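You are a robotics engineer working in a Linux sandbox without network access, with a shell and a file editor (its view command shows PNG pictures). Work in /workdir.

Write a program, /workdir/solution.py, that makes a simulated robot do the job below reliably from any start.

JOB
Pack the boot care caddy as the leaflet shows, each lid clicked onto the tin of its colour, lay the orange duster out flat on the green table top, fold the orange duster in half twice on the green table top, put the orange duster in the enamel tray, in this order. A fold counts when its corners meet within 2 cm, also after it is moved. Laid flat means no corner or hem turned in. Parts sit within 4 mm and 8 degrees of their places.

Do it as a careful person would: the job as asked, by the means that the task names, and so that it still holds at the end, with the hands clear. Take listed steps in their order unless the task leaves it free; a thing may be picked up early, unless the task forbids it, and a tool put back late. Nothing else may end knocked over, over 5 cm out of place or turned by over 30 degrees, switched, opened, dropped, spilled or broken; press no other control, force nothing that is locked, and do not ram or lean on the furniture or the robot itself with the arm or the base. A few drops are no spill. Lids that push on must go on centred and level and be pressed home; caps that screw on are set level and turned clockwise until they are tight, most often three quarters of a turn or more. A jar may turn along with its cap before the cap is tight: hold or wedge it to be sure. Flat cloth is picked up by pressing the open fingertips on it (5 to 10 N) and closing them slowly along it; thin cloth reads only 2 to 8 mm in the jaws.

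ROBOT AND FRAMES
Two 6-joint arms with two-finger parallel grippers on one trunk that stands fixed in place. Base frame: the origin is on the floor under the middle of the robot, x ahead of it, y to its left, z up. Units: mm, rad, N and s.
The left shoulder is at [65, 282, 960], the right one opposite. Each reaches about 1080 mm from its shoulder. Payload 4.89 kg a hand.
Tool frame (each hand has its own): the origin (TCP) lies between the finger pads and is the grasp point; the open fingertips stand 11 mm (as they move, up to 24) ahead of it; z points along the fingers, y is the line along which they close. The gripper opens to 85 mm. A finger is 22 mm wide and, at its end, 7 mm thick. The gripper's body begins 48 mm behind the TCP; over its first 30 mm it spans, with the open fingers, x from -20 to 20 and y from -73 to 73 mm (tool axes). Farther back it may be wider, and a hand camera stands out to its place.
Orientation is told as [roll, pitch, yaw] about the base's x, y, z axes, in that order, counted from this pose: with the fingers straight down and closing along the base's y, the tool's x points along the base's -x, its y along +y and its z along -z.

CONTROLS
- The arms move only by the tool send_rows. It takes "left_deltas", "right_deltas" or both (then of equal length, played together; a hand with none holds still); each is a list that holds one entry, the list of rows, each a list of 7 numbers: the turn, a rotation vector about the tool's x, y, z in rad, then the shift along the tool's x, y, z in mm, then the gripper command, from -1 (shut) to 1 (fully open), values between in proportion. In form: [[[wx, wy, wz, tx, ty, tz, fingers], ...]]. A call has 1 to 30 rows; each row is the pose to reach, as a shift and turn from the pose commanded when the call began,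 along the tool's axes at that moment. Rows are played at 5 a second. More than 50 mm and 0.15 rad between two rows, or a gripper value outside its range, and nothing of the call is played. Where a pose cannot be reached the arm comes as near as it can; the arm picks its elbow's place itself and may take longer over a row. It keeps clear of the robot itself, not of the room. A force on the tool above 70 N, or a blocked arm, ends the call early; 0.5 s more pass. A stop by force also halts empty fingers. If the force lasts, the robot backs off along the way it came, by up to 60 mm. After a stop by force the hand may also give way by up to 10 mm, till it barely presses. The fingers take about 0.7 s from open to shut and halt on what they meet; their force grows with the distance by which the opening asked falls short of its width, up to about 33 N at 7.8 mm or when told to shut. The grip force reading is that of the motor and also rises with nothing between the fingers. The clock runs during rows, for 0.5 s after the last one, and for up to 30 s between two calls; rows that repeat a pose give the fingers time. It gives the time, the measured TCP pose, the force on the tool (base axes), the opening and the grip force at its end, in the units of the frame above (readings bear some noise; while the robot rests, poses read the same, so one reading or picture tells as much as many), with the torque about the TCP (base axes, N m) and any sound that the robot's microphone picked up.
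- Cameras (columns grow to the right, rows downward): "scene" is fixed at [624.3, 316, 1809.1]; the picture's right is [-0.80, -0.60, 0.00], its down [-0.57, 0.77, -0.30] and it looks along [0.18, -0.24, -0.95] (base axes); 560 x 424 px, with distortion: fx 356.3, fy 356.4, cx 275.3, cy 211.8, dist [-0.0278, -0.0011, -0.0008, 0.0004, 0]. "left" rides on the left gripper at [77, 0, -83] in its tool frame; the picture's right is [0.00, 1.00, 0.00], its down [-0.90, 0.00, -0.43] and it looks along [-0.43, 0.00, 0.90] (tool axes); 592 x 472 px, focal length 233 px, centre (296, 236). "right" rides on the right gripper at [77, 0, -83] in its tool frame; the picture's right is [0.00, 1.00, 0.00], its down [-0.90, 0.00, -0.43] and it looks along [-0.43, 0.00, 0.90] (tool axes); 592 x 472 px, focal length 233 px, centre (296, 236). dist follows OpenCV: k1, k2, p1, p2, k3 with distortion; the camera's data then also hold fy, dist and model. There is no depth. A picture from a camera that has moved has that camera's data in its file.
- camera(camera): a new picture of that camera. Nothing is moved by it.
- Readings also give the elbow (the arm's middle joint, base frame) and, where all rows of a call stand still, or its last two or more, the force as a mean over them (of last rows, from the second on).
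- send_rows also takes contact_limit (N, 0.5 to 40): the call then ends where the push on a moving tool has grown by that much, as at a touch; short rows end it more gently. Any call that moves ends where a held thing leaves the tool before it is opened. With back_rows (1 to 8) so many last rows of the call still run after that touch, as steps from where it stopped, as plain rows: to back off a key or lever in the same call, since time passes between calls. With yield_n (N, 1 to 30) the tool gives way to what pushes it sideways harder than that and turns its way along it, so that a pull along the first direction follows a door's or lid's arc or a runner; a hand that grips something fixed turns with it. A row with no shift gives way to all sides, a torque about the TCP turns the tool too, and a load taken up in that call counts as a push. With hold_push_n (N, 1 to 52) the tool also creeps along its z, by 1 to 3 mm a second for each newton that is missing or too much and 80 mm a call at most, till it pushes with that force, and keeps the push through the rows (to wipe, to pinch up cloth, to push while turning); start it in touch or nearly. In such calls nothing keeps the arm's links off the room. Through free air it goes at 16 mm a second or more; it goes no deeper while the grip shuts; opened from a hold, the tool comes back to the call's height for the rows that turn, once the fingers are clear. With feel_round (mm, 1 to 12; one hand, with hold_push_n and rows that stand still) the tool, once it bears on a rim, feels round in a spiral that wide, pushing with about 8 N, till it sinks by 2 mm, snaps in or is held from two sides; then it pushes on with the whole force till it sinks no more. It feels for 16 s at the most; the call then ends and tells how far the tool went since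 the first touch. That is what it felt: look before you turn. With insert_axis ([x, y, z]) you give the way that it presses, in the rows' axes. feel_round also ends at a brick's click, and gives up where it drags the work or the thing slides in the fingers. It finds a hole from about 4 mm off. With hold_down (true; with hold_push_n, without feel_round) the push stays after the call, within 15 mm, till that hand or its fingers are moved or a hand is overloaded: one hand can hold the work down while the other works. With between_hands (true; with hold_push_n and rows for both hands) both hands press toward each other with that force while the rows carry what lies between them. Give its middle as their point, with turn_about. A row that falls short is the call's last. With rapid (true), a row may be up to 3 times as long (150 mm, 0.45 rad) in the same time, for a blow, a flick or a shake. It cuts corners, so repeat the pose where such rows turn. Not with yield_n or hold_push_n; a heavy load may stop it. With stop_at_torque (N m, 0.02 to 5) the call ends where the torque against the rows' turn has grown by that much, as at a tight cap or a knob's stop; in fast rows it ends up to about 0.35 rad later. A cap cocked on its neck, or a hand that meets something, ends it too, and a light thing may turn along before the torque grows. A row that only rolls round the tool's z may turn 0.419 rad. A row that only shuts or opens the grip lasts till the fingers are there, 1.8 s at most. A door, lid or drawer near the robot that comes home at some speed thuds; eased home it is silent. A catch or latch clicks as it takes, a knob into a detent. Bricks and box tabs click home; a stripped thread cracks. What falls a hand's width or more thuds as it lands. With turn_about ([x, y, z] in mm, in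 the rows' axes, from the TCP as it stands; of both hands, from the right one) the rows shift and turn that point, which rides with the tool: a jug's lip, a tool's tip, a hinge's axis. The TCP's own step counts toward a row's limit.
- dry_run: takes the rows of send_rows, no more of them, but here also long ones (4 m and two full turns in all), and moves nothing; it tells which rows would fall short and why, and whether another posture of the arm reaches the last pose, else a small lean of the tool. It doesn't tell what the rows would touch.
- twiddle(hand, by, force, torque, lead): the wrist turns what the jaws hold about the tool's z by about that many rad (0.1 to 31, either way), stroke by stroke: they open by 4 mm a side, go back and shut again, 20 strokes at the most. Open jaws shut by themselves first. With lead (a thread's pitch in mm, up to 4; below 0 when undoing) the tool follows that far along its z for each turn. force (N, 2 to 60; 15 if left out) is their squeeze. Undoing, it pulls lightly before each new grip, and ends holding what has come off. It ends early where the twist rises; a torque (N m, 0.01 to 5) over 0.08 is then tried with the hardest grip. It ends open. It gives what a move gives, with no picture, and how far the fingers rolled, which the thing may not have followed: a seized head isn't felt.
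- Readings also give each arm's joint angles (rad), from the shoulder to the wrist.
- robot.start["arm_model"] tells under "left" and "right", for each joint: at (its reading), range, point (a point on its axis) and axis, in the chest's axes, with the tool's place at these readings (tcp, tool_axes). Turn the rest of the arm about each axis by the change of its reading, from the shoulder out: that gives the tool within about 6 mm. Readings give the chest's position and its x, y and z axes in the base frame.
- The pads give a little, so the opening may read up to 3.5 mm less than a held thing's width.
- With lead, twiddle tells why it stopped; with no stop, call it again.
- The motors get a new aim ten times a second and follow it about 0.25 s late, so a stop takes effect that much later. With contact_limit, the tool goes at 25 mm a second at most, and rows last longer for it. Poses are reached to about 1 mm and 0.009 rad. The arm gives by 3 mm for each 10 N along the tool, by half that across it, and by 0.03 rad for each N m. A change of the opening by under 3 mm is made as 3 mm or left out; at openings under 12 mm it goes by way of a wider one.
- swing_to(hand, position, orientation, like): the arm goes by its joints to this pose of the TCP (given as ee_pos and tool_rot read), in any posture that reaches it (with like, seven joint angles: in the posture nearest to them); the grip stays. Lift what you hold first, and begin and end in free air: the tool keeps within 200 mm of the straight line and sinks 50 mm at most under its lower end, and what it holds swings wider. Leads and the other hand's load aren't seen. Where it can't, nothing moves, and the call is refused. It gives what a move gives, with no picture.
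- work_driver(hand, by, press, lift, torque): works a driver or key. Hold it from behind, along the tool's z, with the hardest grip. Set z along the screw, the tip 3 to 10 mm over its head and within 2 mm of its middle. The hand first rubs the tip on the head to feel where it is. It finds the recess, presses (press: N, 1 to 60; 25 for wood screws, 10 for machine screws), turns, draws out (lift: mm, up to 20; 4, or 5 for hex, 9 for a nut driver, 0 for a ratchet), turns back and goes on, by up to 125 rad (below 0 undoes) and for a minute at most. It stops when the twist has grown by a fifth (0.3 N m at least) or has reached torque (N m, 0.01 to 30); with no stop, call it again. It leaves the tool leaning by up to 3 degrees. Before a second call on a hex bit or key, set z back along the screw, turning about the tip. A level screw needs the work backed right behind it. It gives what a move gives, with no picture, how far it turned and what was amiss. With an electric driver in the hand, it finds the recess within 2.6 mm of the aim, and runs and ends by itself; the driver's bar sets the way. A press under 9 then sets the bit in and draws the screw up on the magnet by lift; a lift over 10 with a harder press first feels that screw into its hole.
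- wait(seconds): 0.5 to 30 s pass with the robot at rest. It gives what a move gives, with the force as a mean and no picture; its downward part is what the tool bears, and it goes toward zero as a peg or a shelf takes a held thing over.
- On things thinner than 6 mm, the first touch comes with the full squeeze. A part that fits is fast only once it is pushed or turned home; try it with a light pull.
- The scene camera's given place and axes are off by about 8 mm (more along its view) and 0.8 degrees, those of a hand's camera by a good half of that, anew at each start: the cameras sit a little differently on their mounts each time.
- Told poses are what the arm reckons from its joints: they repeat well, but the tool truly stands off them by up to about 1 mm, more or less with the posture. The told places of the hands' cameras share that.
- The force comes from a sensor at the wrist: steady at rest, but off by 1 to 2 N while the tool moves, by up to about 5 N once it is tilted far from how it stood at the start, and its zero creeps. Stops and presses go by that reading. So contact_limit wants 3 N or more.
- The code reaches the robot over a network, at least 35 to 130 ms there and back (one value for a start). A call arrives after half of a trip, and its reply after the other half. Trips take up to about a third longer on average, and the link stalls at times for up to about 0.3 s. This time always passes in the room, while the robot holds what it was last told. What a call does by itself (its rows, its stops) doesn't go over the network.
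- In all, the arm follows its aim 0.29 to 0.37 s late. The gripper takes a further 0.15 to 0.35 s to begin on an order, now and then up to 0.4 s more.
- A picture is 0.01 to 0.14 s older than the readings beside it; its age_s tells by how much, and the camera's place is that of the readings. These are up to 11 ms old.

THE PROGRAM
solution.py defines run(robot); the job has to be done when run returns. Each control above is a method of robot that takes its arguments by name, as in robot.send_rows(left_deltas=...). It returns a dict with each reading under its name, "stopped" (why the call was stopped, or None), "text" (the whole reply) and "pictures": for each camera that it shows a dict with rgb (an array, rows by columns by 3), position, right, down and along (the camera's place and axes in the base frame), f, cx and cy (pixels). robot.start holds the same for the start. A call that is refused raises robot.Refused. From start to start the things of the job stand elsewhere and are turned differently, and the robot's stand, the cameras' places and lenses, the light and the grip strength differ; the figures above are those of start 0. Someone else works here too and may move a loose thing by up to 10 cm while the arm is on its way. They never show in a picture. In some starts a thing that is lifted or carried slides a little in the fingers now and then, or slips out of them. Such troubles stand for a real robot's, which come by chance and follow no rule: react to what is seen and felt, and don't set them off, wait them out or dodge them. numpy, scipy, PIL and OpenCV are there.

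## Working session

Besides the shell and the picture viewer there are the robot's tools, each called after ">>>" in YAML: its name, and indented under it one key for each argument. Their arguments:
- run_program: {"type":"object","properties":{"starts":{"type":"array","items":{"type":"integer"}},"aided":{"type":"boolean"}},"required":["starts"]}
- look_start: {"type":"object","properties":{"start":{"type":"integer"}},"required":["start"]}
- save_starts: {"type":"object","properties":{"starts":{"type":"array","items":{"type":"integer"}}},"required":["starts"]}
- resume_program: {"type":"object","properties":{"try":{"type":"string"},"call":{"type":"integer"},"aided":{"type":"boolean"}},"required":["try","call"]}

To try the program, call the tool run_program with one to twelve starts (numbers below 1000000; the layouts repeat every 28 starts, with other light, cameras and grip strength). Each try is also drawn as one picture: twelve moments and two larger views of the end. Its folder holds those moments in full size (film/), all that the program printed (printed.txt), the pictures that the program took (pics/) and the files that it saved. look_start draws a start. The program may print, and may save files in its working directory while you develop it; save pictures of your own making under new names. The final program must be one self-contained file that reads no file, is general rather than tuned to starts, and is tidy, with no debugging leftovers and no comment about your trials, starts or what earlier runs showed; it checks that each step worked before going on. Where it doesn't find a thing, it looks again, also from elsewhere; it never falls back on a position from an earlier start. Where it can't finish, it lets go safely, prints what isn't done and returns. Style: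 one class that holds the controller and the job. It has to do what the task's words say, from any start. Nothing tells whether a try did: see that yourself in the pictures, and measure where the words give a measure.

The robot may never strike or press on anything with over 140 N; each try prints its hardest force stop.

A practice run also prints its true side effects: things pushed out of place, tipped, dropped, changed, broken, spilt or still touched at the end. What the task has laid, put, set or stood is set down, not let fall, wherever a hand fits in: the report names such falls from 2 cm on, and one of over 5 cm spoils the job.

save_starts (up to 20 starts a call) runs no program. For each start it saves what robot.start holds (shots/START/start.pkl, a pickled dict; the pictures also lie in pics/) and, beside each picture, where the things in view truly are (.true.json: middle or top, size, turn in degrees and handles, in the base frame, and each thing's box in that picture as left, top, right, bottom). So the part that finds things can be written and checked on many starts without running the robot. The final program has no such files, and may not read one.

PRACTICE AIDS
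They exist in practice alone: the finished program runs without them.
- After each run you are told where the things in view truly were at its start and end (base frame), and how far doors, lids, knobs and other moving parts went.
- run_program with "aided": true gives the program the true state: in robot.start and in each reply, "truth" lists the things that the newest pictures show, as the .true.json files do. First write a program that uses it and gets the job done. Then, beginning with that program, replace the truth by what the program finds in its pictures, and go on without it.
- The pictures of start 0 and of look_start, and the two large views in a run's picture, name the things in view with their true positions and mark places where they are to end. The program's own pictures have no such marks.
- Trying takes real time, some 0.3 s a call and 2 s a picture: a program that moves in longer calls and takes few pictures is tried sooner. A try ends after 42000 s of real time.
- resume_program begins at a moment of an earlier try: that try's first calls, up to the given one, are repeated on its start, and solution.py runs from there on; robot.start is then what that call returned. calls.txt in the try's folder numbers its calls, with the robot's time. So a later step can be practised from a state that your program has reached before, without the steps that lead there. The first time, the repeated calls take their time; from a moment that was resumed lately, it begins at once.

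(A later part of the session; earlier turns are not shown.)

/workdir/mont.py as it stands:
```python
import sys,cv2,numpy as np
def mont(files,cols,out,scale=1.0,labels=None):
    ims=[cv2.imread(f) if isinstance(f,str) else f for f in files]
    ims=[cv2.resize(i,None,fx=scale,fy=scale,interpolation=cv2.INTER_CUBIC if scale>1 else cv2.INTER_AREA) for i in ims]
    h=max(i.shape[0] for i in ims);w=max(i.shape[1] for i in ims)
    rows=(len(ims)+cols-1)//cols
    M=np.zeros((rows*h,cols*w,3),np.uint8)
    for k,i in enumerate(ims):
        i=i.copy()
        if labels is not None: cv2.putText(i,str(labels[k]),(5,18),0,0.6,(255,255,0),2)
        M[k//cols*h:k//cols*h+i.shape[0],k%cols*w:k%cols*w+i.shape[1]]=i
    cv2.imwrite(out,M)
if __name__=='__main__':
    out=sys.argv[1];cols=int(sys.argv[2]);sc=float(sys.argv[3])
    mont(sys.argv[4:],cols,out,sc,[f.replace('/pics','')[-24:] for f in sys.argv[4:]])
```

```bash
cd /workdir && sed -n 875,1160p src/f_cloth.py; cat src/y_run.py
```

```text
    def juts(self, seen):
        return ((seen.rim - self.bench.edge) @ self.bench.ahead).min() < -5

    def slide(self, seen, length, jut):
        """Slides a duster that is so long until it lies square to the table's edge and juts out over it by so much.
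        Tells whether there was any need."""
        bench, frame = self.bench, self.frame(seen)
        goal = bench.edge + (length / 2 - jut) * bench.ahead
        middle = frame.centre + frame.ahead * (np.percentile((seen.rim - frame.centre) @ frame.ahead, 95) - length / 2)
        swing, ahead = wrap(heading(bench.ahead) - frame.yaw), (goal - middle) @ bench.ahead
        self.P('present', length, goal - middle, np.degrees(swing))  #DBG
        if abs(ahead) + abs(swing) * frame.width / 2 < 6 and abs((goal - middle) @ bench.aside) < 40:
            return False
        leading = middle + np.sign(ahead - 5) * (length / 2 - 60) * frame.ahead
        places = {hand: leading + side * max(0.37 * frame.width, 52) * frame.aside for hand, side in SIDE.items()}
        self.glide(places, middle, [(goal, swing)], 5.0 if frame.width > 200 else 10.0, self.slack(seen, places))
        return True

    def present(self, seen, length, jut):
        """Makes the near side of the duster, which is about so long, jut out evenly over the table's edge.
        Gives how it is seen then, and its length."""
        length = max(np.ptp(np.percentile(seen.rim @ self.frame(seen).ahead, (5, 95))), length - 3)
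        for _ in range(4):
            if not self.slide(seen, length, jut + (0, 3, -3)[self.fumbles % 3]):
                return seen, length
            seen = self.see_duster()
        raise RuntimeError("the duster does not slide into place")

    @staticmethod
    def jaw(hand, direction, lean, toe):
        """The yaw and lean of a hand that leans toward a heading with one finger over the other,
        toed in by an angle and with its camera on the outer side."""
        yaw = direction - SIDE[hand] * np.pi / 2
        tilt, turned = split(turn(pointing(direction, lean)) @ tool_axes(yaw, toe))
        return yaw + wrap(turned - yaw), tilt

    def clasp(self, seen, toes, layers, most):
        """Takes the jutting corners by their faces. The lower finger scoops the hem up,
        the upper one comes down to leave a slit, and both stroke outward to uncurl loose corners
        before they shut on so many layers, or up to a most. Gives where and how each hand holds."""
        edge, ahead, aside = self.bench.edge, self.bench.ahead, self.bench.aside
        along, across = ((seen.rim - edge) @ np.transpose([ahead, aside])).T
        across = across[(along > 0) & (along < 25)]
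        places = {hand: edge - (3.5 + 10 * abs(toe)) * ahead
                  + SIDE[hand] * ((SIDE[hand] * across).max() - INSET) * aside
                  for hand, toe in toes.items()}
        strokes = {hand: SIDE[hand] * aside * (layers == 1 or hand == self.tray_hand()) for hand in toes}
        leans, stroke, slit = dict.fromkeys(toes, 1.25), 44, 4 + 3 * layers

        def station(out, height, opening, inward):
            stances = {}
            for hand, toe in toes.items():
                yaw, tilt = self.jaw(hand, heading(ahead), leans[hand], toe)
                axes = turn(tilt) @ tool_axes(yaw)
                middle = axes @ (0, opening / 2 * np.sign(axes[2, 1]), fingertip(0) - fingertip(opening))
                tip = at(places[hand] - out * ahead - inward * strokes[hand], TABLE + height) + middle
                stances[hand] = tip, yaw, tilt
            return stances

        def lowest():
            return [{hand: self.leaned(hand, tip, turn(tilt) @ tool_axes(yaw))
                     for hand, (tip, yaw, tilt) in station(out, -40, 64, stroke).items()} for out in (42, 0)]

        for hand in toes:
            while leans[hand] > 0.9 and not all(self.reaches(hand, poses[hand]) for poses in lowest()):
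                leans[hand] -= 0.05
        while stroke and min(map(self.gap, lowest())) < 18:
            stroke -= 4
        self.P('clasp', places, leans, stroke)  #DBG
        self.sweep(station(42, 80, 64, stroke), step=45, opening=64)
        self.sweep(station(42, -40, 64, stroke), station(12, -40, 64, stroke), settle=1)
        self.sweep(*(station(*spot, 64, stroke) for spot in ((0, -38), (2, -22), (4, -10), (8, -1))), step=7, settle=1)
        self.dbg_peek(toes, 'scooped')  #DBG
        for opening in (48, 34, 20, slit):
            self.sweep(station(9, 0, opening, stroke), opening=opening, settle=1)
        self.sweep(station(4, 0, slit, stroke / 2), station(2, 0, slit, 0), step=6, settle=1)
        self.dbg_peek(toes, 'stroked')  #DBG
        self.sweep(station(0, 1, 0, 0), opening=0, settle=3)
        self.dbg2('clasped')  #DBG
        if not all(0.75 * layers < self.width(hand) < 1.1 * most + 2.2 for hand in toes):
            self.sweep(station(0, 0, 26, 0), opening=26, settle=3)
            self.sweep(station(42, 0, 26, 0), station(42, 140, 26, 0), step=20)
            self.fumbles += 1
            raise RuntimeError("the duster's corners were not caught")
        self.fumbles, self.pinched = 0, {hand: -SIDE[hand] * np.pi / 2 for hand in toes}
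        return {hand: SimpleNamespace(place=places[hand], toe=toe, lean=leans[hand]) for hand, toe in toes.items()}

    def lead(self, holds, *course, **options):
        """Leads both clasping hands through a course of distances ahead of their places, heights and leans."""
        ahead = self.bench.ahead
        self.sweep(*[{hand: (at(hold.place + along * ahead, TABLE + height),
                             *self.jaw(hand, heading(ahead), min(lean, hold.lean - 0.1), hold.toe))
                      for hand, hold in holds.items()} for along, height, lean in course], **options)
        self.check_grip()

    def raise_hem(self, seen, layers, most):
        """Clasps both jutting corners and lifts them till the duster hangs before the table; gives the holds."""
        limits = (-0.1, 0.28) if layers == 1 else (0.05, 0.37)
        toes = {hand: np.clip(0.25 - side * self.bench.askew / 4, *limits) for hand, side in SIDE.items()}
        holds = self.clasp(seen, toes, layers, most)
        self.lead(holds, (5, 60, 0.9), (0, 150, 0.4), (-38, 304, 0.1), step=25, settle=2)
        return holds

    def fold(self, seen, layers):
        """Lifts the duster by its near corners, drapes it back on the table with the other two toward the robot,
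        and lays the ones it holds on those."""
        ahead, aside = self.bench.ahead, self.bench.aside
        seen, length = self.present(seen, SHEET, 28)
        holds = self.raise_hem(seen, layers, layers)
        places = {hand: hold.place for hand, hold in holds.items()}
        low = 12 + 8 * max(hold.toe for hold in holds.values())
        self.lead(holds, (-38, 195, 0.1), (60, 168, 0), (222, 137, 0), step=22, settle=1)
        self.lead(holds, (187, 107, 0.3), (142, 66, 0.7), step=15, settle=2)
        shifts = []
        for hand, side in SIDE.items():
            below = self.silhouette(self.look(hand), places[hand], 5.0, 3000)
            self.dbg_cloth(below)  #DBG
            if below and hand not in self.dazzled:
                taken = ((places[hand] @ aside + side * INSET) * aside
                         + (self.outermost(seen, side * aside, ahead) @ ahead - length) * ahead)
                shifts.append(self.outermost(below, side * aside, -ahead) - taken)
        self.P('shifts', shifts)  #DBG
        shifts = [shift for shift in shifts if np.linalg.norm(shift - 70 * ahead) < 45]
        if not shifts:
            raise RuntimeError("the duster's lower corners are not to be seen")
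        row = places["left"] - places["right"]
        allowance = 3 * (layers - 1) * SIDE[self.tray_hand()] * aside - 4.5 * ahead
        middle = places["right"] + row / 2 + np.mean(shifts, 0) + allowance
        row = np.linalg.norm(row) * unit(row + shifts[0] - shifts[-1])
        for hand, hold in holds.items():
            hold.place = middle + SIDE[hand] * row / 2
        self.lead(holds, (10, 35, 0.9), (0, low, 1.0), step=12, settle=2)
        self.dbg_peek(holds, 'over')  #DBG
        self.pinched.clear()
        self.lead(holds, (0, low + 3, 1.0), opening=14, settle=3)
        self.lead(holds, (-34, low + 5, 1.0), step=9)
        self.lead(holds, (-40, 140, 0.6), opening=60)
        self.duster = middle + 50 * ahead

    def fold_first(self, seen):
        frame = self.frame(seen)
        askew = abs(wrap(heading(self.bench.ahead) - frame.yaw))
        if askew > 0.2 or np.linalg.norm(frame.centre - self.bench.centre) > 70:
            return self.square_up(seen)
        self.loose = heading(-self.bench.ahead)
        self.fold(seen, 1)

    def tray_hand(self):
        return min(SIDE, key=lambda hand: np.linalg.norm(self.things[TRAY][0] - self.shoulder(hand)))

    def loose_side(self, frame):
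        """The heading in which the loose hems of the duster face after its first fold."""
        return snap(self.loose, frame.yaw + np.pi / 2 * (frame.depth > frame.width), 2)

    def fold_second(self, seen):
        """Turns the folded duster's loose hems to the side of the hand that will stow it; once they are there,
        folds it."""
        frame = self.frame(seen)
        self.loose = self.loose_side(frame)
        swing = wrap(heading(SIDE[self.tray_hand()] * self.bench.aside) - self.loose)
        if abs(swing) < 0.2:
            return self.fold(seen, 2)
        swing = np.clip(swing, -1.7, 1.7)
        self.turn_round(seen, frame.centre, swing, 8.0, self.loose + np.pi / 2)
        self.loose += swing

    def stow(self, seen):
        """Lifts the folded duster by its four corners and lays it down along a diagonal of the tray.
        A short drag at the end draws the layers even."""
        self.see_tray([])
        seen, _ = self.present(seen, SHEET / 2, 31)
        hand, (tray, axes) = self.tray_hand(), self.things[TRAY]
        self.park(OTHER[hand])
        hold = self.clasp(seen, {hand: 0.5 - 0.2 * ramp(abs(self.bench.askew), 0.5, 1.2)}, 4, 4)[hand]
        diagonal = heading(self.bench.ahead - SIDE[hand] * self.bench.aside)

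        def station(origin, direction, along, height, lean):
            """The hand leans less than it should where its arm would come too low."""
            tip = at(origin + along * toward(direction), TABLE + height)
            yaw, tilt = self.jaw(hand, direction, lean, hold.toe - 0.68)
            if lean > 0.6 and self.arm_room(hand, self.leaned(hand, tip, turn(tilt) @ tool_axes(yaw))) < 30:
                return station(origin, direction, along, height, lean - 0.05)
            return {hand: (tip, yaw, tilt)}

        def over_tray(direction, *course):
            """The duster hangs a little askew from the hand, so the hand's course is as much askew the other way."""
            origin = tray[:2] + 11 * SIDE[hand] * toward(direction + np.pi / 2)
            return [station(origin, direction + 0.11 * SIDE[hand], *spot) for spot in course]

        def strain(direction):
            cost = abs(direction - diagonal)
            for stances in over_tray(direction, (122, 225, 0), (-83, 42, 1.1)):
                tip, yaw, tilt = stances[hand]
                tool = turn(tilt) @ tool_axes(yaw)
                reach, _, roll, _ = self.posture(hand, (tip - fingertip(0) * tool[:, 2], tool))
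                cost += max(reach - 806, 0) / 60 + 9 * (abs(roll) > 2.95)
            return cost

        direction = min(diagonal + wrap(heading(axes[:, 0]) + np.arange(1, 8, 2) * np.pi / 4 - diagonal), key=strain)
        self.P('stow', np.degrees([diagonal, direction]), strain(direction))  #DBG
        self.sweep(*(station(hold.place, diagonal, *spot) for spot in ((10, 60, 0.8), (60, 150, 0.3), (80, 225, 0))),
                   *over_tray(direction, (122, 225, 0)), step=23, settle=3)
        self.check_grip()
        self.dbg_peek([hand], 'hang')  #DBG
        self.sweep(*over_tray(direction, (130, 190, 0), (92, 178, 0.35), (32, 150, 0.8), (-30, 98, 1.1), (-66, 52, 1.1),
                              (-83, 42, 1.1), (-83, 27, 0.75), (-82, 18, 0.58)), step=15, settle=2)
        self.dbg_peek([hand], 'laid')  #DBG
        self.pinched.clear()
        self.grip(hand, 14, 4)
        self.sweep(*over_tray(direction, (-93, 29, 0.6), (-108, 56, 0.6)), step=9)
        self.sweep(*over_tray(direction, (-114, 140, 0.4)), opening=60)
        self.duster = tray[:2]

    def progress(self, seen, before):
        """How many of the duster's four steps are seen to be done, when so many were before the last move."""
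        frame = self.frame(seen)
        short, long = sorted((frame.depth, frame.width))
        outside = self.outside_tray(seen.rim)
        corners = self.corners(seen.rim)  #DBG
        self.P('frame', round(np.degrees(heading(frame.ahead)), 1), round(frame.depth), round(frame.width), 'area', round(seen.area / 900, 1), 'fill', round(frame.fill, 3), np.degrees([c.angle for c in corners]).round(), 'juts' * bool(self.juts(seen)), round(outside.max()))  #DBG
        if self.lies_flat(seen) and not self.juts(seen) or before == 1 and seen.area > 0.92 * SHEET ** 2:
            return 1
        tips, pointed = self.tips(seen, self.loose_side(frame), 26)
        even = all(pointed[:2]) and 275 < np.linalg.norm(tips[0] - tips[1]) < 310
        if before and short < 158 and frame.fill > 0.9 and even:
            return 2
        if before > 1 and long < 180 and frame.fill > 0.85 and (outside.min() > 0 or outside.max() < 10):
            return 3 if outside.min() > 0 else 4
        return 0

    def put_down(self):
        """After a mishap, lays down on the bench whatever the hands still hold."""
        for hand in [hand for hand in self.pinched if self.width(hand) < 0.7]:
            self.let_go([hand])
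            self.park(hand)
        if not self.pinched:
            return
        edge, ahead, aside = self.bench.edge, self.bench.ahead, self.bench.aside
        middle = np.mean([self.tip(hand) for hand in self.pinched], 0)
        height, self.duster = middle[2] - TABLE, middle[:2]
        try:
            if height > 30 or (middle[:2] - edge) @ ahead < 50:
                origin = edge + np.clip((middle[:2] - edge) @ aside, -100, 100) * aside
                self.lay(middle[:2], ahead, [(0, max(height, 70))])
                self.lay(origin, ahead, [(110, max(height, 70)), (190, 15)])
                self.duster = self.bench.centre
        except RuntimeError:
            self.sweep({hand: (at(self.tip(hand), TABLE + 30), *split(self.pose(hand)[1])[::-1])
                        for hand in self.pinched},
                       contact_limit=5)
        finally:
            self.let_go(list(self.pinched))

    def finish_duster(self):
        """Takes the duster through its four steps, each time by what is seen; gives how many are done.
        Where a step keeps failing, it begins anew."""
        steps, done = (self.flatten, self.fold_first, self.fold_second, self.stow), 0
        for _ in range(ROUNDS):
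            try:
                self.put_down()
                if self.bench is None:
                    self.prepare_bench()
                seen, done = self.see_duster(), done if self.misses < 3 else 0
                if done and self.juts(seen) and self.slide(seen, self.frame(seen).depth, -18):
                    seen = self.see_duster()
                if not done and self.lies_flat(seen, 36) and not self.juts(seen) and self.iron(seen):
                    continue
                done = self.progress(seen, done)
                self.dbg_round(done)  #DBG
                if done == len(steps):
                    break
                steps[done](seen)
                self.misses = 0
            except (RuntimeError, self.robot.Refused) as trouble:
                self.P('TROUBLE', trouble, 0, [f.name for f in traceback.extract_tb(trouble.__traceback__)])  #DBG
                self.misses += 1
                if self.misses > (8 if self.duster is not None else 1):
                    print("Giving up:", trouble)
                    break
        return done


    # ---------------------------------------------------------------- the job

    def run(self):
        steps = ["pack the caddy", "lay the duster flat", "fold it once", "fold it again", "put it in the tray"]
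        done = 0
        try:
            if self.survey() and all(self.pack(name) for name in SEATS):
                done = 1 + self.finish_duster()
            self.put_down()
            for hand in SIDE:
                self.park(hand)
        except (RuntimeError, self.robot.Refused) as trouble:
            print("Stopped:", trouble)
        print("Not done: " + ", ".join(steps[done:]) if steps[done:] else "The job is done.")


def run(robot):
    Job(robot).run()
```

```bash
cd /workdir && ls; ls -d tries/110* runs/110* 2>/dev/null; cat dev/res.sh; cat dev/lab2.py; cat dev/x29.tmpl; cat dev/v.sh; cat dev/s2.sh
```

```text
__pycache__
build.sh
dev
final_099.py
final_101.py
mont.py
pics
runs
shots
solution.py
src
src_ctx11
src_ctx12
src_ctx13
src_ctx14
src_ctx15
src_ctx16
src_ctx17
src_ctx17b
src_ctx18
start0
v
runs/110_start505
runs/110_start506
runs/110_start508
runs/110_start510
runs/110_start512
runs/110_start514
runs/110_start515
runs/110_start517
runs/110_start518
runs/110_start520
#!/bin/bash
# res.sh EXPFILE RUN... : solution for resumed tries (state of the last look of each run)
cd /workdir; ./build.sh >/dev/null
X=$1; shift
python3 - "$@" >> solution.py <<'P'
import sys,pickle,base64
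S={}
for r in sys.argv[1:]:
    r,_,c=r.partition(':')
    L=pickle.load(open(f'/workdir/runs/{r}/log.pkl','rb')); e=L[-1]
    lines=[l.split() for l in open(f'/workdir/runs/{r}/calls.txt') if l.split() and l.split()[0].isdigit()]
    t=float([l for l in lines if not c or l[0]==c][-1][1])
    S[t]=dict(mount=e['mount'],things=e['things'],packed=e['packed'],table=e['table'],table_colour=e['colour'],calibrated=set(e['mount']),**e.get('extra',{}))
print('STATE=',repr(base64.b64encode(pickle.dumps(S)).decode()))
P
cat $X >> solution.py; python3 -m py_compile solution.py
def snapshot(j,tag,hands=('right',),box=(200,380,206,386)):
    for h in hands:
        v=j.look(h); a,b,c,d=box
        im=cv2.resize(np.ascontiguousarray(np.asarray(v.lens['rgb'])[a:b,c:d,::-1]),(440,440),interpolation=cv2.INTER_CUBIC)
        cv2.imwrite(f'near_{j.robot.n:03}.png',cv2.putText(im,h+' '+tag,(3,432),0,.6,(0,255,255),1))
    d=TRUTH['orange duster']; j.P('SNAP',tag,'open',d['lies_open'],'top',d['top_z']-740,(DT()-(0,0,740)).astype(int).tolist(),'@',d['call'])
def wrapsnap(name,after=True,hands=('right',),box=(170,350,206,386)):
    f=getattr(Job,name)
    def g(s,*a,**k):
        r=f(s,*a,**k); snapshot(s,name,hands,box); return r
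    setattr(Job,name,g)
HANG=False
def experiment(j):
    global ROUNDS,BUDGET
    j.pinched={}; BUDGET=9999
    j.duster=j.bench.centre; j.loose=heading(-j.bench.ahead) if BEFORE<2 else heading(SIDE[j.tray_hand()]*j.bench.aside)
    prog=j.progress; first=[BEFORE]
    j.progress=lambda s,b:prog(s,first.pop() if first else b)
    ROUNDS=NR
    j.P('DONE',j.finish_duster())
#!/bin/bash
cd /workdir; date; d=$(ls -d runs/$1*); grep -v TRAY $d/dbg.txt | sed 's/np.float64//g; s/np\.//g' | cut -c1-240; python3 mont.py dev/m.png 4 1 $(ls $d/cloth_*.png $d/near_*.png 2>/dev/null | sort -t_ -k3)
#!/bin/bash
cd /workdir; dev/sum.sh $1 2>&1 | grep . | sed 's/<[a-z_,]*,\([a-z_]*,[a-z_]*\)>/<\1>/g; s/ p[0-9.]*\(\/[0-9.]*\)\?//g' | cut -c1-1100
```

```bash
cd /workdir && grep -v TRAY runs/110_start517/dbg.txt | sed 's/np.float64//g; s/np\.//g' | cut -c1-240 | tail -90; cat src/z_debug.py
```

```text
198 t=345 r=426 site 17.655438596714262 [812 -52] -65.07021184262675
200 t=357 r=468 laid left tip [463.2 417.8 998.2] F [-0.3  0.2  0.4] w 0.0 | right tip [810.2 -50.5 751.8] F [0.1 0.9 1.5] w 2.0 |
200 t=357 r=468 give way [ 0. -0.  0.] (True_, (110.0)) (True_, (110.0))
203 t=361 r=485 CLOTH area 28721 centre [771.7  58.1] cut True open 0.33 top 772.0 [[692, 160, 741], [702, 133, 741], [763, 58, 769], [790, 58, 747]] @ 203
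203 t=361 r=485 stance {'left': (44, 0)} 1
207 t=368 r=516 pressed left tip [718.6 132.2 740. ] F [-0.3  0.2  1.6] w 40.7 | right tip [810.1 -50.5 751.4] F [0.1 0.5 1.5] w 2.0 |
208 t=372 r=531 pinched left tip [731.9 118.5 741.9] F [-1.1  1.6  3.5] w 0.0 | right tip [810.1 -50.4 751.4] F [-0.1  0.3  1.5] w 2.0 |
211 t=377 r=552 stance {'left': (44, 0)} 1
215 t=384 r=576 pressed left tip [721.3 129.2 738.6] F [-0.2  0.6  3.4] w 48.0 | right tip [810.1 -50.5 751.4] F [-0.3  0.5  1.8] w 2.0 |
216 t=387 r=591 pinched left tip [737.6 112.2 741.3] F [-1.   2.   5.8] w 3.2 | right tip [810.  -50.4 751.4] F [-0.1  0.5  1.9] w 2.0 |
219 t=398 r=634 laid left tip [787.6 140.5 751.7] F [-0.8 -0.1  1.3] w 2.8 | right tip [857.4 -27.  751.3] F [ 0.2  0.3 -0.1] w 2.0 |
221 t=402 r=650 give way [ 0.  5. -0.] (True_, (100.0)) (True_, (74.68755975880694))
224 t=407 r=668 CLOTH area 23162 centre [808.6  36.4] cut True open 0.27 top 781.0 [[777, 140, 749], [780, 134, 754], [805, 75, 760], [845, 77, 767]] @ 224
224 t=407 r=668 give way [-5.  0.  0.] (True_, (43.166355606824)) (True_, (-1.593483897809719))
225 t=409 r=676 stance {'right': (119, 0)} 2
229 t=418 r=705 pressed left tip [787.4 140.6 751.9] F [ 0.  -0.1  1.3] w 2.8 | right tip [758.8  15.8 740.6] F [0.3 0.2 3.5] w 40.5 |
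230 t=421 r=717 pinched left tip [787.4 140.6 751.9] F [ 0.1 -0.1  1.3] w 2.8 | right tip [775.8  25.2 742.3] F [-1.2 -0.3  3.2] w 2.4 |
233 t=430 r=750 taut left tip [ 866.5  119.9 1035.5] F [-0.2 -2.3  0.4] w 2.4 | right tip [ 865.1  -65.6 1035.6] F [ 0.1  3.1 -1.1] w 2.8 |
234 t=434 r=766 laid left tip [646.5 117.4 762.3] F [ 0.2 -1.2  0.7] w 2.4 | right tip [645.6 -63.  762. ] F [ 0.3  1.8 -0.2] w 2.4 |
239 t=446 r=781 CLOTH area 37528 centre [694.8  21.9] cut False open 0.42 top 780.0 [[604, 138, 741], [603, 108, 741], [628, -4, 747], [813, 56, 741]] @ 239
239 t=446 r=781 frame -13.1 231 239 area 41.7 fill 0.68 [106.  93.  89. 123.]  290
239 t=446 r=781 ROUND done 0 open 0.42 top 40.0 pairs [ 30. 115. 144. 195. 216. 225.]
239 t=446 r=781  side -13 106.6 1.0 131 False 1
239 t=446 r=781  side 77 139.3 1.0 221 False 24
239 t=446 r=781  side 167 158.9 1.0 216 False 8
239 t=446 r=781  side -103 116.4 1.0 159 False 4
239 t=446 r=781 SMOOTH wipe 167 swing 13 [90.8 -4.1]
239 t=446 r=781 detour [0. 0.]
239 t=446 r=781 stance {'left': (-97, 0), 'right': (83, 0)} 7
245 t=461 r=811 glided left tip [781.3  69.3 742.8] F [ 0.6 -0.5  4.2] w 0.0 | right tip [795.9 -59.8 740.8] F [-1.5 -0.6  6.2] w 0.0 |
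249 t=470 r=821 CLOTH area 40877 centre [784.8  27.7] cut False open 0.46 top 774.0 [[672, 131, 741], [661, 86, 741], [723, -14, 751], [911, 74, 741]] @ 249
249 t=470 r=821 SMOOTH wipe 171 swing 9 [-8.3 -0.9]
249 t=470 r=821 stance {'left': (-91, 0), 'right': (89, 0)} 13
255 t=488 r=863 glided left tip [809.2  74.8 740.6] F [-2.4 -0.2  6.9] w 0.0 | right tip [825.4 -40.1 740.7] F [-1.9  0.   4.5] w 0.0 |
259 t=496 r=873 CLOTH area 48279 centre [750.7   9.2] cut False open 0.55 top 776.0 [[605, 63, 741], [587, 12, 735], [719, -26, 743], [891, 97, 741]] @ 259
259 t=496 r=873 frame 0.9 310 229 area 53.6 fill 0.679 [ 94. 118.  93. 118.]  254
259 t=496 r=873 ROUND done 0 open 0.55 top 36.0 pairs [ 54. 138. 145. 211. 288. 316.]
259 t=496 r=873  side 1 76.8 0.0 122 False 1
259 t=496 r=873  side 91 132.6 1.0 284 True 24
259 t=496 r=873  side -179 94.6 1.0 69 False 0
259 t=496 r=873  side -89 179.0 1.0 302 False 65
259 t=496 r=873 SMOOTH wipe -89 swing -91 [-2.3 79.6]
259 t=496 r=873 detour [0. 0.]
259 t=496 r=873 stance {'left': (-45, 0), 'right': (135, 0)} 4
265 t=514 r=917 glided left tip [879.3  94.4 742.1] F [-1.2  1.8  5.5] w 0.0 | right tip [750.7 -33.4 740.8] F [1.5 0.5 4. ] w 0.0 |
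269 t=523 r=927 CLOTH area 44735 centre [811.2  36. ] cut False open 0.51 top 774.0 [[865, 172, 741], [813, 192, 741], [769, 60, 745], [909, -77, 741]] @ 269
269 t=523 r=927 SMOOTH wipe 139 swing 40 [-50.3 -26.4]
269 t=523 r=927 detour [0. 0.]
269 t=523 r=927 stance {'left': (-110, 0), 'right': (70, 0)} 3
275 t=540 r=959 glided left tip [734.8 120.  742.3] F [1.5 0.9 4.5] w 0.0 | right tip [803.6 -72.9 741.4] F [-1.   0.2  4.5] w 0.0 |
279 t=548 r=968 CLOTH area 48229 centre [773.7  18. ] cut False open 0.54 top 771.0 [[720, 162, 744], [675, 142, 741], [719, 13, 745], [929, -26, 741]] @ 279
279 t=548 r=968 SMOOTH wipe -136 swing -44 [14.9 49.2]
279 t=548 r=968 detour [0. 0.]
279 t=548 r=968 stance {'left': (-68, 0), 'right': (112, 0)} 3
285 t=564 r=997 glided left tip [844.2 125.1 741.8] F [-2.   1.4  6. ] w 0.0 | right tip [766.8 -69.2 741. ] F [2.4 2.  5.7] w 0.0 |
289 t=573 r=1008 CLOTH area 47642 centre [805.4  29.2] cut False open 0.54 top 770.0 [[865, 169, 746], [816, 186, 741], [759, 60, 742], [889, -109, 741]] @ 289
291 t=575 r=1010 CLOTH area 47513 centre [804.7  28.6] cut False open 0.54 top 770.0 [[865, 169, 746], [816, 186, 741], [759, 60, 742], [889, -109, 741]] @ 291
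291 t=575 r=1010 frame -44.6 267 263 area 52.8 fill 0.676 [ 93. 113.  90. 117.]  329
291 t=575 r=1010 ROUND done 0 open 0.54 top 30.0 pairs [ 52. 138. 152. 213. 279. 304.]
291 t=575 r=1010 steady 26.219173649056444 192.2149011447286
291 t=575 r=1010 stance {'left': (1, 5)} 4
295 t=582 r=1017 pressed left tip [870.1 -15.5 738.8] F [-0.8  0.7  4.4] w 46.3 | right tip [ 460.7 -420.  1007.6] F [ 0.5 -0.1 -0.8] w 0.0 |
296 t=586 r=1030 pinched left tip [870.1 -16.1 741.2] F [ 0.6 -0.4  5.6] w 2.4 | right tip [ 460.6 -420.  1007.6] F [ 0.2 -0.1 -0.9] w 0.0 |
298 t=592 r=1044 site 0.060509012019918665 [640 340] 99.92978815737327
300 t=600 r=1068 laid left tip [639.8 341.3 753.6] F [-0.8 -0.2  0.8] w 2.4 | right tip [ 460.8 -420.  1007.6] F [ 0.4  0.2 -0.5] w 0.0 |
300 t=600 r=1068 give way [ 0. -0.  0.] (True_, (110.0)) (True_, (110.0))
303 t=605 r=1084 CLOTH area 14981 centre [617.1 273.9] cut False open 0.18 top 768.0 [[671, 201, 741], [569, 263, 547], [531, 268, 546], [606, 266, 751]] @ 303
303 t=605 r=1084 give way [-3.5  3.5  0. ] (True_, (60.90459539693727)) (True_, (22.15818680211983))
304 t=607 r=1091 stance {'right': (2, 0)} 1
308 t=614 r=1110 pressed left tip [639.5 340.7 753.5] F [-0.6  0.   0.9] w 2.4 | right tip [574.4 214.8 736.3] F [-0.1 -0.1 -0.6] w 40.5 |
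309 t=617 r=1120 pinched left tip [639.5 340.7 753.5] F [-0.4  0.   0.9] w 2.4 | right tip [574.1 234.3 722.8] F [ 0.2 -0.1  0.3] w 0.0 |
312 t=622 r=1136 stance {'right': (2, 0)} 1
316 t=629 r=1154 pressed left tip [639.5 340.8 753.5] F [-0.6 -0.2  0.9] w 2.4 | right tip [574.6 218.7 731.7] F [ 0.1 -0.4  0.2] w 48.0 |
317 t=632 r=1165 pinched left tip [639.5 340.8 753.5] F [-0.6 -0.1  1.1] w 2.4 | right tip [574.1 242.4 700.2] F [0.  0.1 0. ] w 0.0 |
320 t=638 r=1182 stance {'right': (92, 0)} 1
324 t=646 r=1204 pressed left tip [639.4 340.7 753.6] F [-0.5  0.   0.8] w 2.4 | right tip [575.  218.8 737.2] F [ 0.1 -0.3  5.7] w 48.4 |
325 t=650 r=1216 pinched left tip [639.5 340.7 753.5] F [-0.7  0.1  0.9] w 2.4 | right tip [573.7 218.7 725.3] F [0.2 0.1 0. ] w 0.0 |
328 t=655 r=1231 stance {'right': (2, 0)} 1
332 t=664 r=1255 pressed left tip [639.5 340.7 753.5] F [-0.5  0.   0.7] w 2.4 |
333 t=669 r=1271 pinched left tip [639.5 340.7 753.5] F [-0.6  0.   0.8] w 2.4 | right tip [572.2 267.  683.6] F [-0.2  0.2 -0.7] w 0.0 |
336 t=674 r=1290 TROUBLE the duster's corner was not caught 0 ['finish_duster', 'flatten', 'take_hem', 'pinch_trailing']
342 t=686 r=1305 CLOTH None open 0.21 top 55.0 [[642, 250, 1], [563, 260, 11], [483, 406, 1], [553, 283, 6]] @ 342
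359 t=709 r=1325 CLOTH None open 0.21 top 55.0 [[642, 250, 1], [563, 260, 11], [483, 406, 1], [553, 283, 6]] @ 359
366 t=719 r=1333 TROUBLE the duster is not to be seen 0 ['finish_duster', 'see_duster']
369 t=726 r=1338 CLOTH None open 0.21 top 55.0 [[642, 250, 1], [563, 260, 11], [483, 406, 1], [553, 283, 6]] @ 369
382 t=745 r=1355 CLOTH None open 0.21 top 55.0 [[642, 250, 1], [563, 260, 11], [483, 406, 1], [553, 283, 6]] @ 382
392 t=758 r=1366 TROUBLE the duster is not to be seen 0 ['finish_duster', 'see_duster']
395 t=765 r=1371 CLOTH None open 0.21 top 55.0 [[642, 250, 1], [563, 260, 11], [483, 406, 1], [553, 283, 6]] @ 395
419 t=800 r=1401 CLOTH None open 0.21 top 55.0 [[642, 250, 1], [563, 260, 11], [483, 406, 1], [553, 283, 6]] @ 419
419 t=800 r=1401 TROUBLE the duster is not to be seen 0 ['finish_duster', 'see_duster']


import time, pickle, traceback
np.set_printoptions(precision=1, suppress=True, linewidth=200)
NAMES={'boot care caddy':'wooden caddy','black polish tin':'black tin','red polish tin':'red tin','green polish tin':'green tin','black tin lid':'black lid','red tin lid':'red lid','green tin lid':'green lid','black shoe brush':'black brush','yellow shoe brush':'yellow brush','leather oil bottle':'oil bottle'}
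TRUTH={}; LOG=[]; T0=time.time()
def dprint(*a,**k):
    with open('dbg.txt','a') as f: print(*a,file=f)
class Spy:
    def __init__(s,r):
        s.r=r; s.start=r.start; s.Refused=r.Refused; s.n=0; s.take(r.start)
    def take(s,o):
        t=o.get('truth') or []
        for x in (t if isinstance(t,list) else t['things']): TRUTH[NAMES.get(x['name'],x['name'])]=dict(x,call=s.n)
        s.t=o.get('time_s',getattr(s,'t',0))
    def __getattr__(s,k):
        def f(**kw):
            s.n+=1; o=getattr(s.r,k)(**kw); s.take(o)
            extra=[l for l in o['text'].split('\n') if l and 'joints allow' not in l and 'force on the tool changed' not in l and not l.startswith(('left_','right_','chest','time_s','truth')) ] if k!='camera' else []
            if extra: dprint(f'   [{s.n} t={s.t}]',' | '.join(extra)[:330],flush=True)
            return o
        return f
def _P(self,*a): dprint(f'{self.robot.n:3} t={self.robot.t:.0f} r={time.time()-T0:.0f}',*a,flush=True)
def _err(name,pose):
    t=TRUTH.get(name)
    if not t: return ''
    c=pose[0]+pose[1][:,2]*SIZE[shape_of(name)][2]/2
    y=np.degrees(wrap(2*(heading(pose[1][:,0])-np.radians(t['yaw'])))/2) if shape_of(name) in('caddy','brush') else 0
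    return f"err {c-t['centre']} yaw {y:.1f} tilt {np.degrees(np.arccos(min(pose[1][2,2],1))):.1f}/{t['tilt']} @{t['call']}"
def dbg(self,tag,name,*a):
    h=self.packer; _P(self,tag,name,*a,'F',self.force(h),'w',self.width(h))
def dbg_hand(self,name,view,firm,fit,exp):
    R=self.pose(self.packer)[1]
    _P(self,' inhand',name,*[f and f'e {f.error:.2f} s {f.support:.2f} d {(f.pose[0]-exp[0])@R} {np.degrees(Rotation.from_matrix(f.pose[1]@exp[1].T).as_rotvec()@R[:,1]):.1f} |' for f in(firm,fit)],'exp',_err(name,exp))
def dbg_sits(self,name,view,f,others):
    s=self.seat(name)
    _P(self,' SITS',name,f and f'e {f.error:.2f} s {f.support:.2f} shown {f.shown:.2f} col {self.colour_match(view,name,f.pose,others):.2f} d {f.pose[0]-s[0]}',_err(name,s))
def dbg_caddy(self,view,fit):
    _P(self,' caddy',fit and (f'sup {fit.support:.2f} shown {fit.shown:.2f}',_err(CADDY,fit.pose)))
def dbg_plan(self,name,p):
    _P(self,'TOOK',name,p and f'pitch {np.degrees(np.arcsin(p.hold[1][0,2])):.0f} hold {p.hold[0]} room {p.take.room:.1f} {p.put.room:.1f} roll {np.degrees(p.put.roll):.1f} w {self.width(self.packer)}',name in self.things and _err(name,self.things[name]))
def dbg_stray(self,name,pose):
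    t=TRUTH.get(name)
    if t: _P(self,'STRAY',name,0,1,'tilt',t['tilt'],'z',t['centre'][2]-740-SIZE[shape_of(name)][2]/2,'in caddy',(t['centre']-self.things[CADDY][0])@self.things[CADDY][1])
    _P(self,'LOCATE',f"{max([f[0] for f in self.found],default=0):.2f}",pose and t and f"d{np.linalg.norm(pose[0]+pose[1][:,2]*SIZE[shape_of(name)][2]/2-t['centre']):.0f}",pose and f"t{np.degrees(np.arccos(min(pose[1][2,2],1))):.0f}")
Job.dbg_stray=dbg_stray
def dbg_survey(self):
    _P(self,'mount',{h:m*[1,1,1,1e3,1e3,1e3] for h,m in self.mount.items()},self.table and (self.table.axes[:,1]*100,self.table.low,self.table.high))
    for n in [CADDY,*SEATS]: dprint('    ',n,_err(n,self.things[n]) if n in self.things else 'MISSING')
for f in (dbg_sits,dbg,dbg_hand,dbg_caddy,dbg_plan,dbg_survey): setattr(Job,f.__name__,f)
Job.P=_P
_look=Job.look
def look(self,c):
    v=_look(self,c)
    for e in LOG: e['extra'].pop('ground',None)
    LOG.append(dict(call=self.robot.n,camera=c,hands=v.hands,mount=dict(self.mount),things=dict(self.things),packed=list(self.packed),table=self.table,truth={k:x for k,x in TRUTH.items()},colour=dict(self.table_colour),extra=dict(bench=self.bench,duster=self.duster,loose=self.loose,ground=self.ground,pinched=dict(self.pinched))))
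    pickle.dump(LOG,open('log.pkl','wb')); return v
Job.look=look
import base64
def DT():
    d=TRUTH.get('orange duster',{}); return np.array(d.get('own_corners',np.zeros((4,3))),float)
def dbg2(self,tag):
    _P(self,tag,*[f'{h} tip {self.tip(h)} F {self.force(h)} w {self.width(h)} |' for h in SIDE if self.opening[h]<60])
def dbg_cloth(self,seen,droop=None):
    d=TRUTH.get('orange duster',{})
    _P(self,'CLOTH',seen and f'area {seen.area:.0f} centre {seen.centre} cut {seen.cut}','open',d.get('lies_open'),'top',d.get('top_z'),DT().astype(int).tolist(),'@',d.get('call'))
    if seen is None: return
    c=np.round(seen.centre); c[0]-=40*(droop is not None); pl=self.grid(c,220,1)
    im=np.ascontiguousarray(self.plan_view(seen.view,pl,TABLE+2,np.asarray(seen.view.lens['rgb']))[0][::-1,::-1,::-1])
    px=lambda p:(int(220-(p[1]-c[1])),int(220-(p[0]-c[0])))
    for q in seen.rim[::4]: cv2.circle(im,px(q),0,(255,255,0),-1)
    for k,q in enumerate(DT()): cv2.circle(im,px(q),3,(255,0,0),1); cv2.putText(im,f'{k}:{q[2]-740:.0f}',px(q+(0,-5,0)),0,.4,(255,0,0),1)
    cv2.putText(im,f"{self.robot.n} c{c.astype(int)} A{seen.area/900:.0f} open {d.get('lies_open')} top {d.get('top_z',0)-740:.0f}",(3,432),0,.45,(0,0,0),1)
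    self.last=(im,px,f'cloth_{self.robot.n:03}.png'); cv2.imwrite(self.last[2],im)
def dbg_raw(self,*hands):
    if not RAW: return
    for h in hands:
        v=self.look(h); im=np.ascontiguousarray(np.asarray(v.lens['rgb'])[:,:,::-1]).copy()
        for k,q in enumerate(DT()): cv2.circle(im,tuple(self.project(v,q).round().astype(int).tolist()),3,(255,0,0),1)
        im=cv2.resize(im[110:470,116:476],(440,440),interpolation=cv2.INTER_CUBIC)[::-1,::-1].copy()
        cv2.imwrite(f'near_{self.robot.n:03}.png',cv2.putText(im,h,(3,432),0,.6,(0,255,255),1))
    self.dbg_cloth(None)
RAW=False; Job.dbg_raw=dbg_raw
def dbg_tray(self,f):
    t=TRUTH.get('enamel tray',{}); _P(self,'TRAY',f and f'{f.error:.2f} {f.support:.2f} {f.shown:.2f} {f.pose[0]} {np.degrees(heading(f.pose[1][:,0])):.0f}',t.get('centre'),t.get('yaw'))
BUDGET=2000
def dbg_round(self,done):
    c=DT(); D=np.linalg.norm(c[:,None]-c,axis=-1); d=TRUTH.get('orange duster',{})
    _P(self,'ROUND done',done,'open',d.get('lies_open'),'top',d.get('top_z',740)-740,'pairs',np.sort(D[np.triu_indices(4,1)]).round())
    if done<4 and self.robot.t>BUDGET+400*(done>0): raise SystemError('budget')
Job.dbg_round=dbg_round
def dbg_hang(self):
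    if HANG: self.look('scene'); self.dbg2('hang'); self.dbg_cloth(None)
HANG=False
def dbg_peek(self,hands,tag):
    if not PEEK: return
    for h in hands:
        v=self.look(h); c=self.project(v,self.tip(h)).round().astype(int); half=130
        im=np.ascontiguousarray(np.asarray(v.lens['rgb'])[max(c[1]-half,0):c[1]+half,max(c[0]-half,0):c[0]+half,::-1])
        im=cv2.resize(im,(440,440),interpolation=cv2.INTER_CUBIC)[::-1,::-1].copy()
        cv2.imwrite(f'near_{self.robot.n:03}.png',cv2.putText(im,h+' '+tag,(3,432),0,.6,(0,255,255),1))
    self.dbg_cloth(None)
PEEK=False; Job.dbg_peek=dbg_peek
Job.dbg_tray=dbg_tray; Job.dbg_hang=dbg_hang
def dbg_spots(self,spots,best):
    _P(self,'stance',best and {h:(round(np.degrees(wrap(w.yaw))),round(np.degrees(w.pitch))) for h,w in best[1].items()},best and round(best[0]))
    if not hasattr(self,"last"): return
    im,px,name=self.last
    for h,(p,u,*_) in spots.items():
        cv2.arrowedLine(im,px(p-23*u),px(p+23*u),(0,0,255) if h=='right' else (0,160,0),2)
    cv2.imwrite(name,im)
Job.dbg_spots=dbg_spots
Job.dbg2=dbg2; Job.dbg_cloth=dbg_cloth
def run(robot):
    try:
        j=Job(Spy(robot))
        if robot.start['time_s']>1:
            states=pickle.loads(base64.b64decode(STATE))
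            e=states[min(states,key=lambda t:abs(t-robot.start['time_s']))] if len(states)>1 else list(states.values())[0]
            for k,v in e.items(): setattr(j,k,v)
            if j.bench: j.bench.askew=wrap(heading(j.bench.edge)-heading(j.bench.ahead))
            for h in SIDE: j.opening[h]=0. if j.width(h)<12 else j.width(h)
            experiment(j)
        elif 'fresh' in globals(): fresh(j)
        else: j.run()
    except Exception: print(traceback.format_exc()[-60:]); dprint(traceback.format_exc())
```

```bash
cd /workdir && sed -n 1,235p src/a_head.py
```

```text
"""Packs the boot care caddy, then flattens and folds the duster and lays it in the tray."""
import itertools
import re
from types import SimpleNamespace

import cv2
import numpy as np
from scipy import ndimage
from scipy.optimize import least_squares
from scipy.spatial.transform import Rotation

TABLE, TABLE_DEPTH = 740.0, 520.0
UP = np.array([0.0, 0.0, 1.0])
DOWNWARD = np.diag([-1.0, 1.0, -1.0])
SIDE, OTHER = {"left": 1, "right": -1}, {"left": "right", "right": "left"}
LENS = np.array([77.0, 0.0, -83.0])

# Half length, half width and height of each shape, whose frame sits in the middle of its foot.
SIZE = {"caddy": (125, 58, 26), "tin": (25, 25, 34), "lid": (28.5, 28.5, 12),
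        "brush": (48, 14, 34), "bottle": (14, 14, 75), "tray": (100, 95, 25), "top": (300, 260, 30)}
# Where the foot of each part belongs in the caddy's frame, in the order of the leaflet.
SEATS = {"black tin": (-92, 22, 12), "red tin": (-24, 22, 12), "green tin": (44, 22, 12),
         "black lid": (-92, 22, 38), "red lid": (-24, 22, 38), "green lid": (44, 22, 38),
         "black brush": (-62, -35, 12), "yellow brush": (62, -35, 12), "oil bottle": (103, 22, 12)}
# Height of the fingertips over the foot of a part when it is gripped.
GRIP_HEIGHT = {"tin": 18, "lid": 2, "brush": 19, "bottle": 27}
# Tilts in degrees at which a fallen part may be set down: it rights itself, or lies ready for the next grip.
RESTS = {"tin": (0, 30, 90), "lid": (0, 30, 50, 66, 90), "brush": (0, 87), "bottle": (0,)}
CADDY, TRAY = "wooden caddy", "white tray"
# The length of the duster's side, and how far from the sides its corners are held.
SHEET, INSET = 300.0, 16.0
# How often the duster is looked at and worked on before it is given up.
ROUNDS = 70
# The bottle's outline as radius and height, from its foot to the top of its cap.
BOTTLE = np.array([(0, 0.9), (14, 0.9), (14, 15.3), (14, 44), (13.8, 51), (8.8, 62.5), (8.8, 73.6), (0, 73.6)])


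def unit(v):
    return v / np.maximum(np.linalg.norm(v, axis=-1, keepdims=True), 1e-9)


def turn(vector):
    return Rotation.from_rotvec(vector).as_matrix()


def spin(angle):
    return turn(angle * UP)


def wrap(angle):
    return (angle + np.pi) % (2 * np.pi) - np.pi


def snap(angle, base, parts=4):
    """The nearest to an angle of the headings that divide the circle into equal parts, starting at base."""
    return angle + wrap(parts * (base - angle)) / parts


def heading(v):
    return np.arctan2(v[1], v[0])


def ramp(x, low, high):
    return np.clip((x - low) / (high - low), 0, 1)


def toward(angle):
    return np.array([np.cos(angle), np.sin(angle)])


def patch(xs, ys):
    """Points that cover a level rectangle."""
    return np.array(list(itertools.product(np.linspace(*xs, 7), np.linspace(*ys, 7))))


def depth_in(rim, place):
    """How far a place lies within an outline."""
    return cv2.pointPolygonTest(rim.astype(np.float32), tuple(map(float, place)), True)


def at(xy, z):
    return np.array([xy[0], xy[1], z], float)


def shape_of(name):
    return name.split()[-1]


def circle(radius, z, count, centre=(0, 0)):
    """Points on a level circle, with their tangents."""
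    angles = (np.arange(count) + 0.5) * 2 * np.pi / count
    out = np.stack([np.cos(angles), np.sin(angles), 0 * angles], 1)
    return at(centre, z) + radius * out, np.cross(UP, out)


def stretch(a, b, count):
    """Points along a straight edge, short of its ends, with their tangents."""
    a, b = np.asarray(a, float), np.asarray(b, float)
    share = (np.arange(count)[:, None] + 1) / (count + 1)
    return a + share * (b - a), np.tile(unit(b - a), (count, 1))


def rectangle(half_x, half_y, z, gap, centre=(0, 0)):
    """The four sides of a level rectangle, counter-clockwise."""
    corners = [at(centre, z) + (sx * half_x, sy * half_y, 0) for sx, sy in ((-1, -1), (1, -1), (1, 1), (-1, 1))]
    return [stretch(a, b, max(4, int(np.linalg.norm(b - a) / gap)))
            for a, b in zip(corners, corners[1:] + corners[:1])]


def distance_to(shape, points, hollow=False):
    """Signed distance from points, given in a shape's frame, to its bounding solid or to the walls of that."""
    half_x, half_y, height = SIZE[shape]
    if half_x == half_y:
        radius = np.interp(points[..., 2], *BOTTLE[4:7].T[::-1]) if shape == "bottle" else half_x
        sides = [np.hypot(points[..., 0], points[..., 1]) - radius]
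    else:
        sides = [abs(points[..., 0]) - half_x, abs(points[..., 1]) - half_y]
    if hollow:
        sides = [abs(np.max(sides, 0) + 6) - 6]
    sides = np.stack(sides + [abs(points[..., 2] - height / 2) - height / 2])
    return np.linalg.norm(np.maximum(sides, 0), axis=0) + np.minimum(sides.max(0), 0)


def outline(name, eye):
    """Edges of a thing as seen from eye: points, tangents and whether they brighten outward."""
    shape, edges = shape_of(name), []
    if shape == "lid":
        edges = [(*circle(16.75, 12, 36), 1), (*circle(20.3, 12, 36), -1)]
    elif shape == "tin":
        far = np.linalg.norm(eye) > 170
        edges = [(*circle(24.6, 34, 48), -1)] + [(*circle(22.15, 34, 48), 1)] * int(far and name != "green tin")
    elif name == "black brush":
        edges = [(*side, 0) for side in rectangle(46.7, 13.2, 33.8, 4) for _ in range(3 if side[1][0, 1] else 1)]
    elif shape == "brush":
        for top, low in zip(rectangle(47.5, 13.7, 33.3, 4), rectangle(47.7, 14, 20, 4)):
            facing = np.cross(top[1][0], UP) @ (eye - top[0][0]) > 0
            side = top if not facing else (low[0][::2], low[1][::2])
            edges += [(*side, 0)] * (3 if side[1][0, 1] else 1)
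    elif shape == "tray":
        for top, low in zip(rectangle(100, 95, 25, 8), rectangle(100, 95, 1, 8)):
            points, tangents = low if np.cross(top[1][0], UP) @ (eye - top[0][0]) > 0 else top
            edges += [(points[2:-2], tangents[2:-2], -1)]
    elif shape == "caddy":
        for top, low in zip(rectangle(125.2, 58.2, 26, 6), rectangle(125, 58, 0, 12)):
            facing = np.cross(top[1][0], UP) @ (eye - top[0][0]) > 0
            edges += [(*top, 0)] + [(*low, 0)] * int(facing)
        for part, seat in SEATS.items():
            if shape_of(part) == "brush":
                edges += [(*side, 0) for side in rectangle(48.8, 14.85, 26, 6, seat)]
            elif shape_of(part) != "lid":
                radius = SIZE[shape_of(part)][0] * 1.012 + 0.35
                edges += [(*circle(radius, 26, int(radius * 1.2), seat), 0)]
    else:
        rim, tangents = circle(1, 0, 28)
        facing = []
        for (r0, z0), (r1, z1) in zip(BOTTLE, BOTTLE[1:]):
            facing.append((z1 - z0) * (rim @ eye - r0) - (r1 - r0) * (eye[2] - z0) > 0)
            limb = (r0 + (r1 - r0) * (eye[2] - z0) / (z1 - z0)) / np.hypot(*eye[:2]) if z1 > z0 else 2
            for side in (-1, 1) if abs(limb) < 1 else ():
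                out = spin(heading(eye) + side * np.arccos(limb))[:, 0]
                edges += [(*stretch(r0 * out + z0 * UP, r1 * out + z1 * UP, int((z1 - z0) / 3)), 0)]
        for (r, z), below, above in zip(BOTTLE[1:], facing, facing[1:]):
            shown = (below != above) | (below & (z in BOTTLE[[2, 3, 5], 1]))
            edges += [((r * rim + z * UP)[shown], tangents[shown], 0)]
    points, tangents = (np.concatenate([edge[k] for edge in edges]) for k in (0, 1))
    return points, tangents, np.concatenate([np.full(len(edge[0]), edge[2]) for edge in edges])


def skin(name, stand_off=0):
    """Points all over a part, counted from its middle, with their normals and the names of their looks.
    The larger the stand-off, the more of them lie on its edges."""
    (colour, shape), height = name.split(), SIZE[shape_of(name)][2]
    points = np.random.default_rng(0).uniform(-70, 70, (90000, 3)) + height / 2 * UP
    points = points[abs(distance_to(shape, points) - stand_off) < 1][:360]
    depth = distance_to(shape, points)
    normals = unit(np.stack([distance_to(shape, points + step) - depth for step in 0.01 * np.eye(3)], 1))
    points -= depth[:, None] * normals
    radius, z, top = np.hypot(*points.T[:2]), points[:, 2], normals[:, 2] > 0.5
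    colour = colour.replace("green", "emerald")
    brush = ("black bristles", "plain black") if colour == "black" else ("white bristles", colour)
    looks = {"lid": np.where(top & (abs(radius - 18.5) < 2), "ring", colour),
             "tin": np.select([top & (radius > 22), top], ["ring", colour.replace("emerald", "pale")], colour),
             "brush": np.where(z < 20, *brush),
             "bottle": np.select([z > 62.5, abs(z - 29.5) < 14.5], ["black", "pale"], "brown")}[shape]
    return points - height / 2 * UP, normals, looks


def fingertip(width):
    """How far the fingertips stand ahead of the TCP at this opening."""
    return np.sqrt(57.0 ** 2 - (width / 2 - 5) ** 2) - 31.9


def hand_hulls(width):
    """Corners of convex pieces that together cover the gripper, in the tool frame."""
    tip, half = fingertip(width), width / 2
    pieces = [[(11, half, tip), (11, half + 7, tip), (11, half, tip - 38), (11, half + 11, tip - 33)],
              [(14, half + 2, tip - 38), (14, half + 24, tip - 33), (20, half, tip - 46),
               (20, 8, -58), (14, half + 30, tip - 52), (14, max(half + 31, 50), -62)]]
    hulls = [np.array([(sx * x, side * y, z) for x, y, z in piece for sx in (-1, 1)], float)
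             for piece in pieces for side in (-1, 1)]
    return hulls + [np.array(list(itertools.product((-30, 30), (-36, 36), (-70, -54))), float)]


def tool_axes(yaw, pitch=0.0):
    """Fingers down, the camera's side facing away from yaw; pitch leans the fingertips toward yaw."""
    return spin(yaw) @ turn((0, -pitch, 0)) @ DOWNWARD


def pointing(direction, lean):
    """The rotation vector that leans downward fingers so far toward a heading."""
    return lean * np.cross(at(toward(direction), 0), UP)


def split(axes):
    """The level rotation vector and the yaw that make up a tool's orientation."""
    sideways = np.cross(-UP, axes[:, 2])
    lean = unit(sideways) * np.arctan2(np.linalg.norm(sideways), -axes[2, 2])
    return lean, heading(-(turn(-lean) @ axes)[:, 0])


def compose(outer, inner):
    return outer[0] + outer[1] @ inner[0], outer[1] @ inner[1]


def invert(pose):
    return -pose[0] @ pose[1], pose[1].T


def raised(pose, by):
    return pose[0] + by * UP, pose[1]


class Job:
    """The controller and the job."""
```

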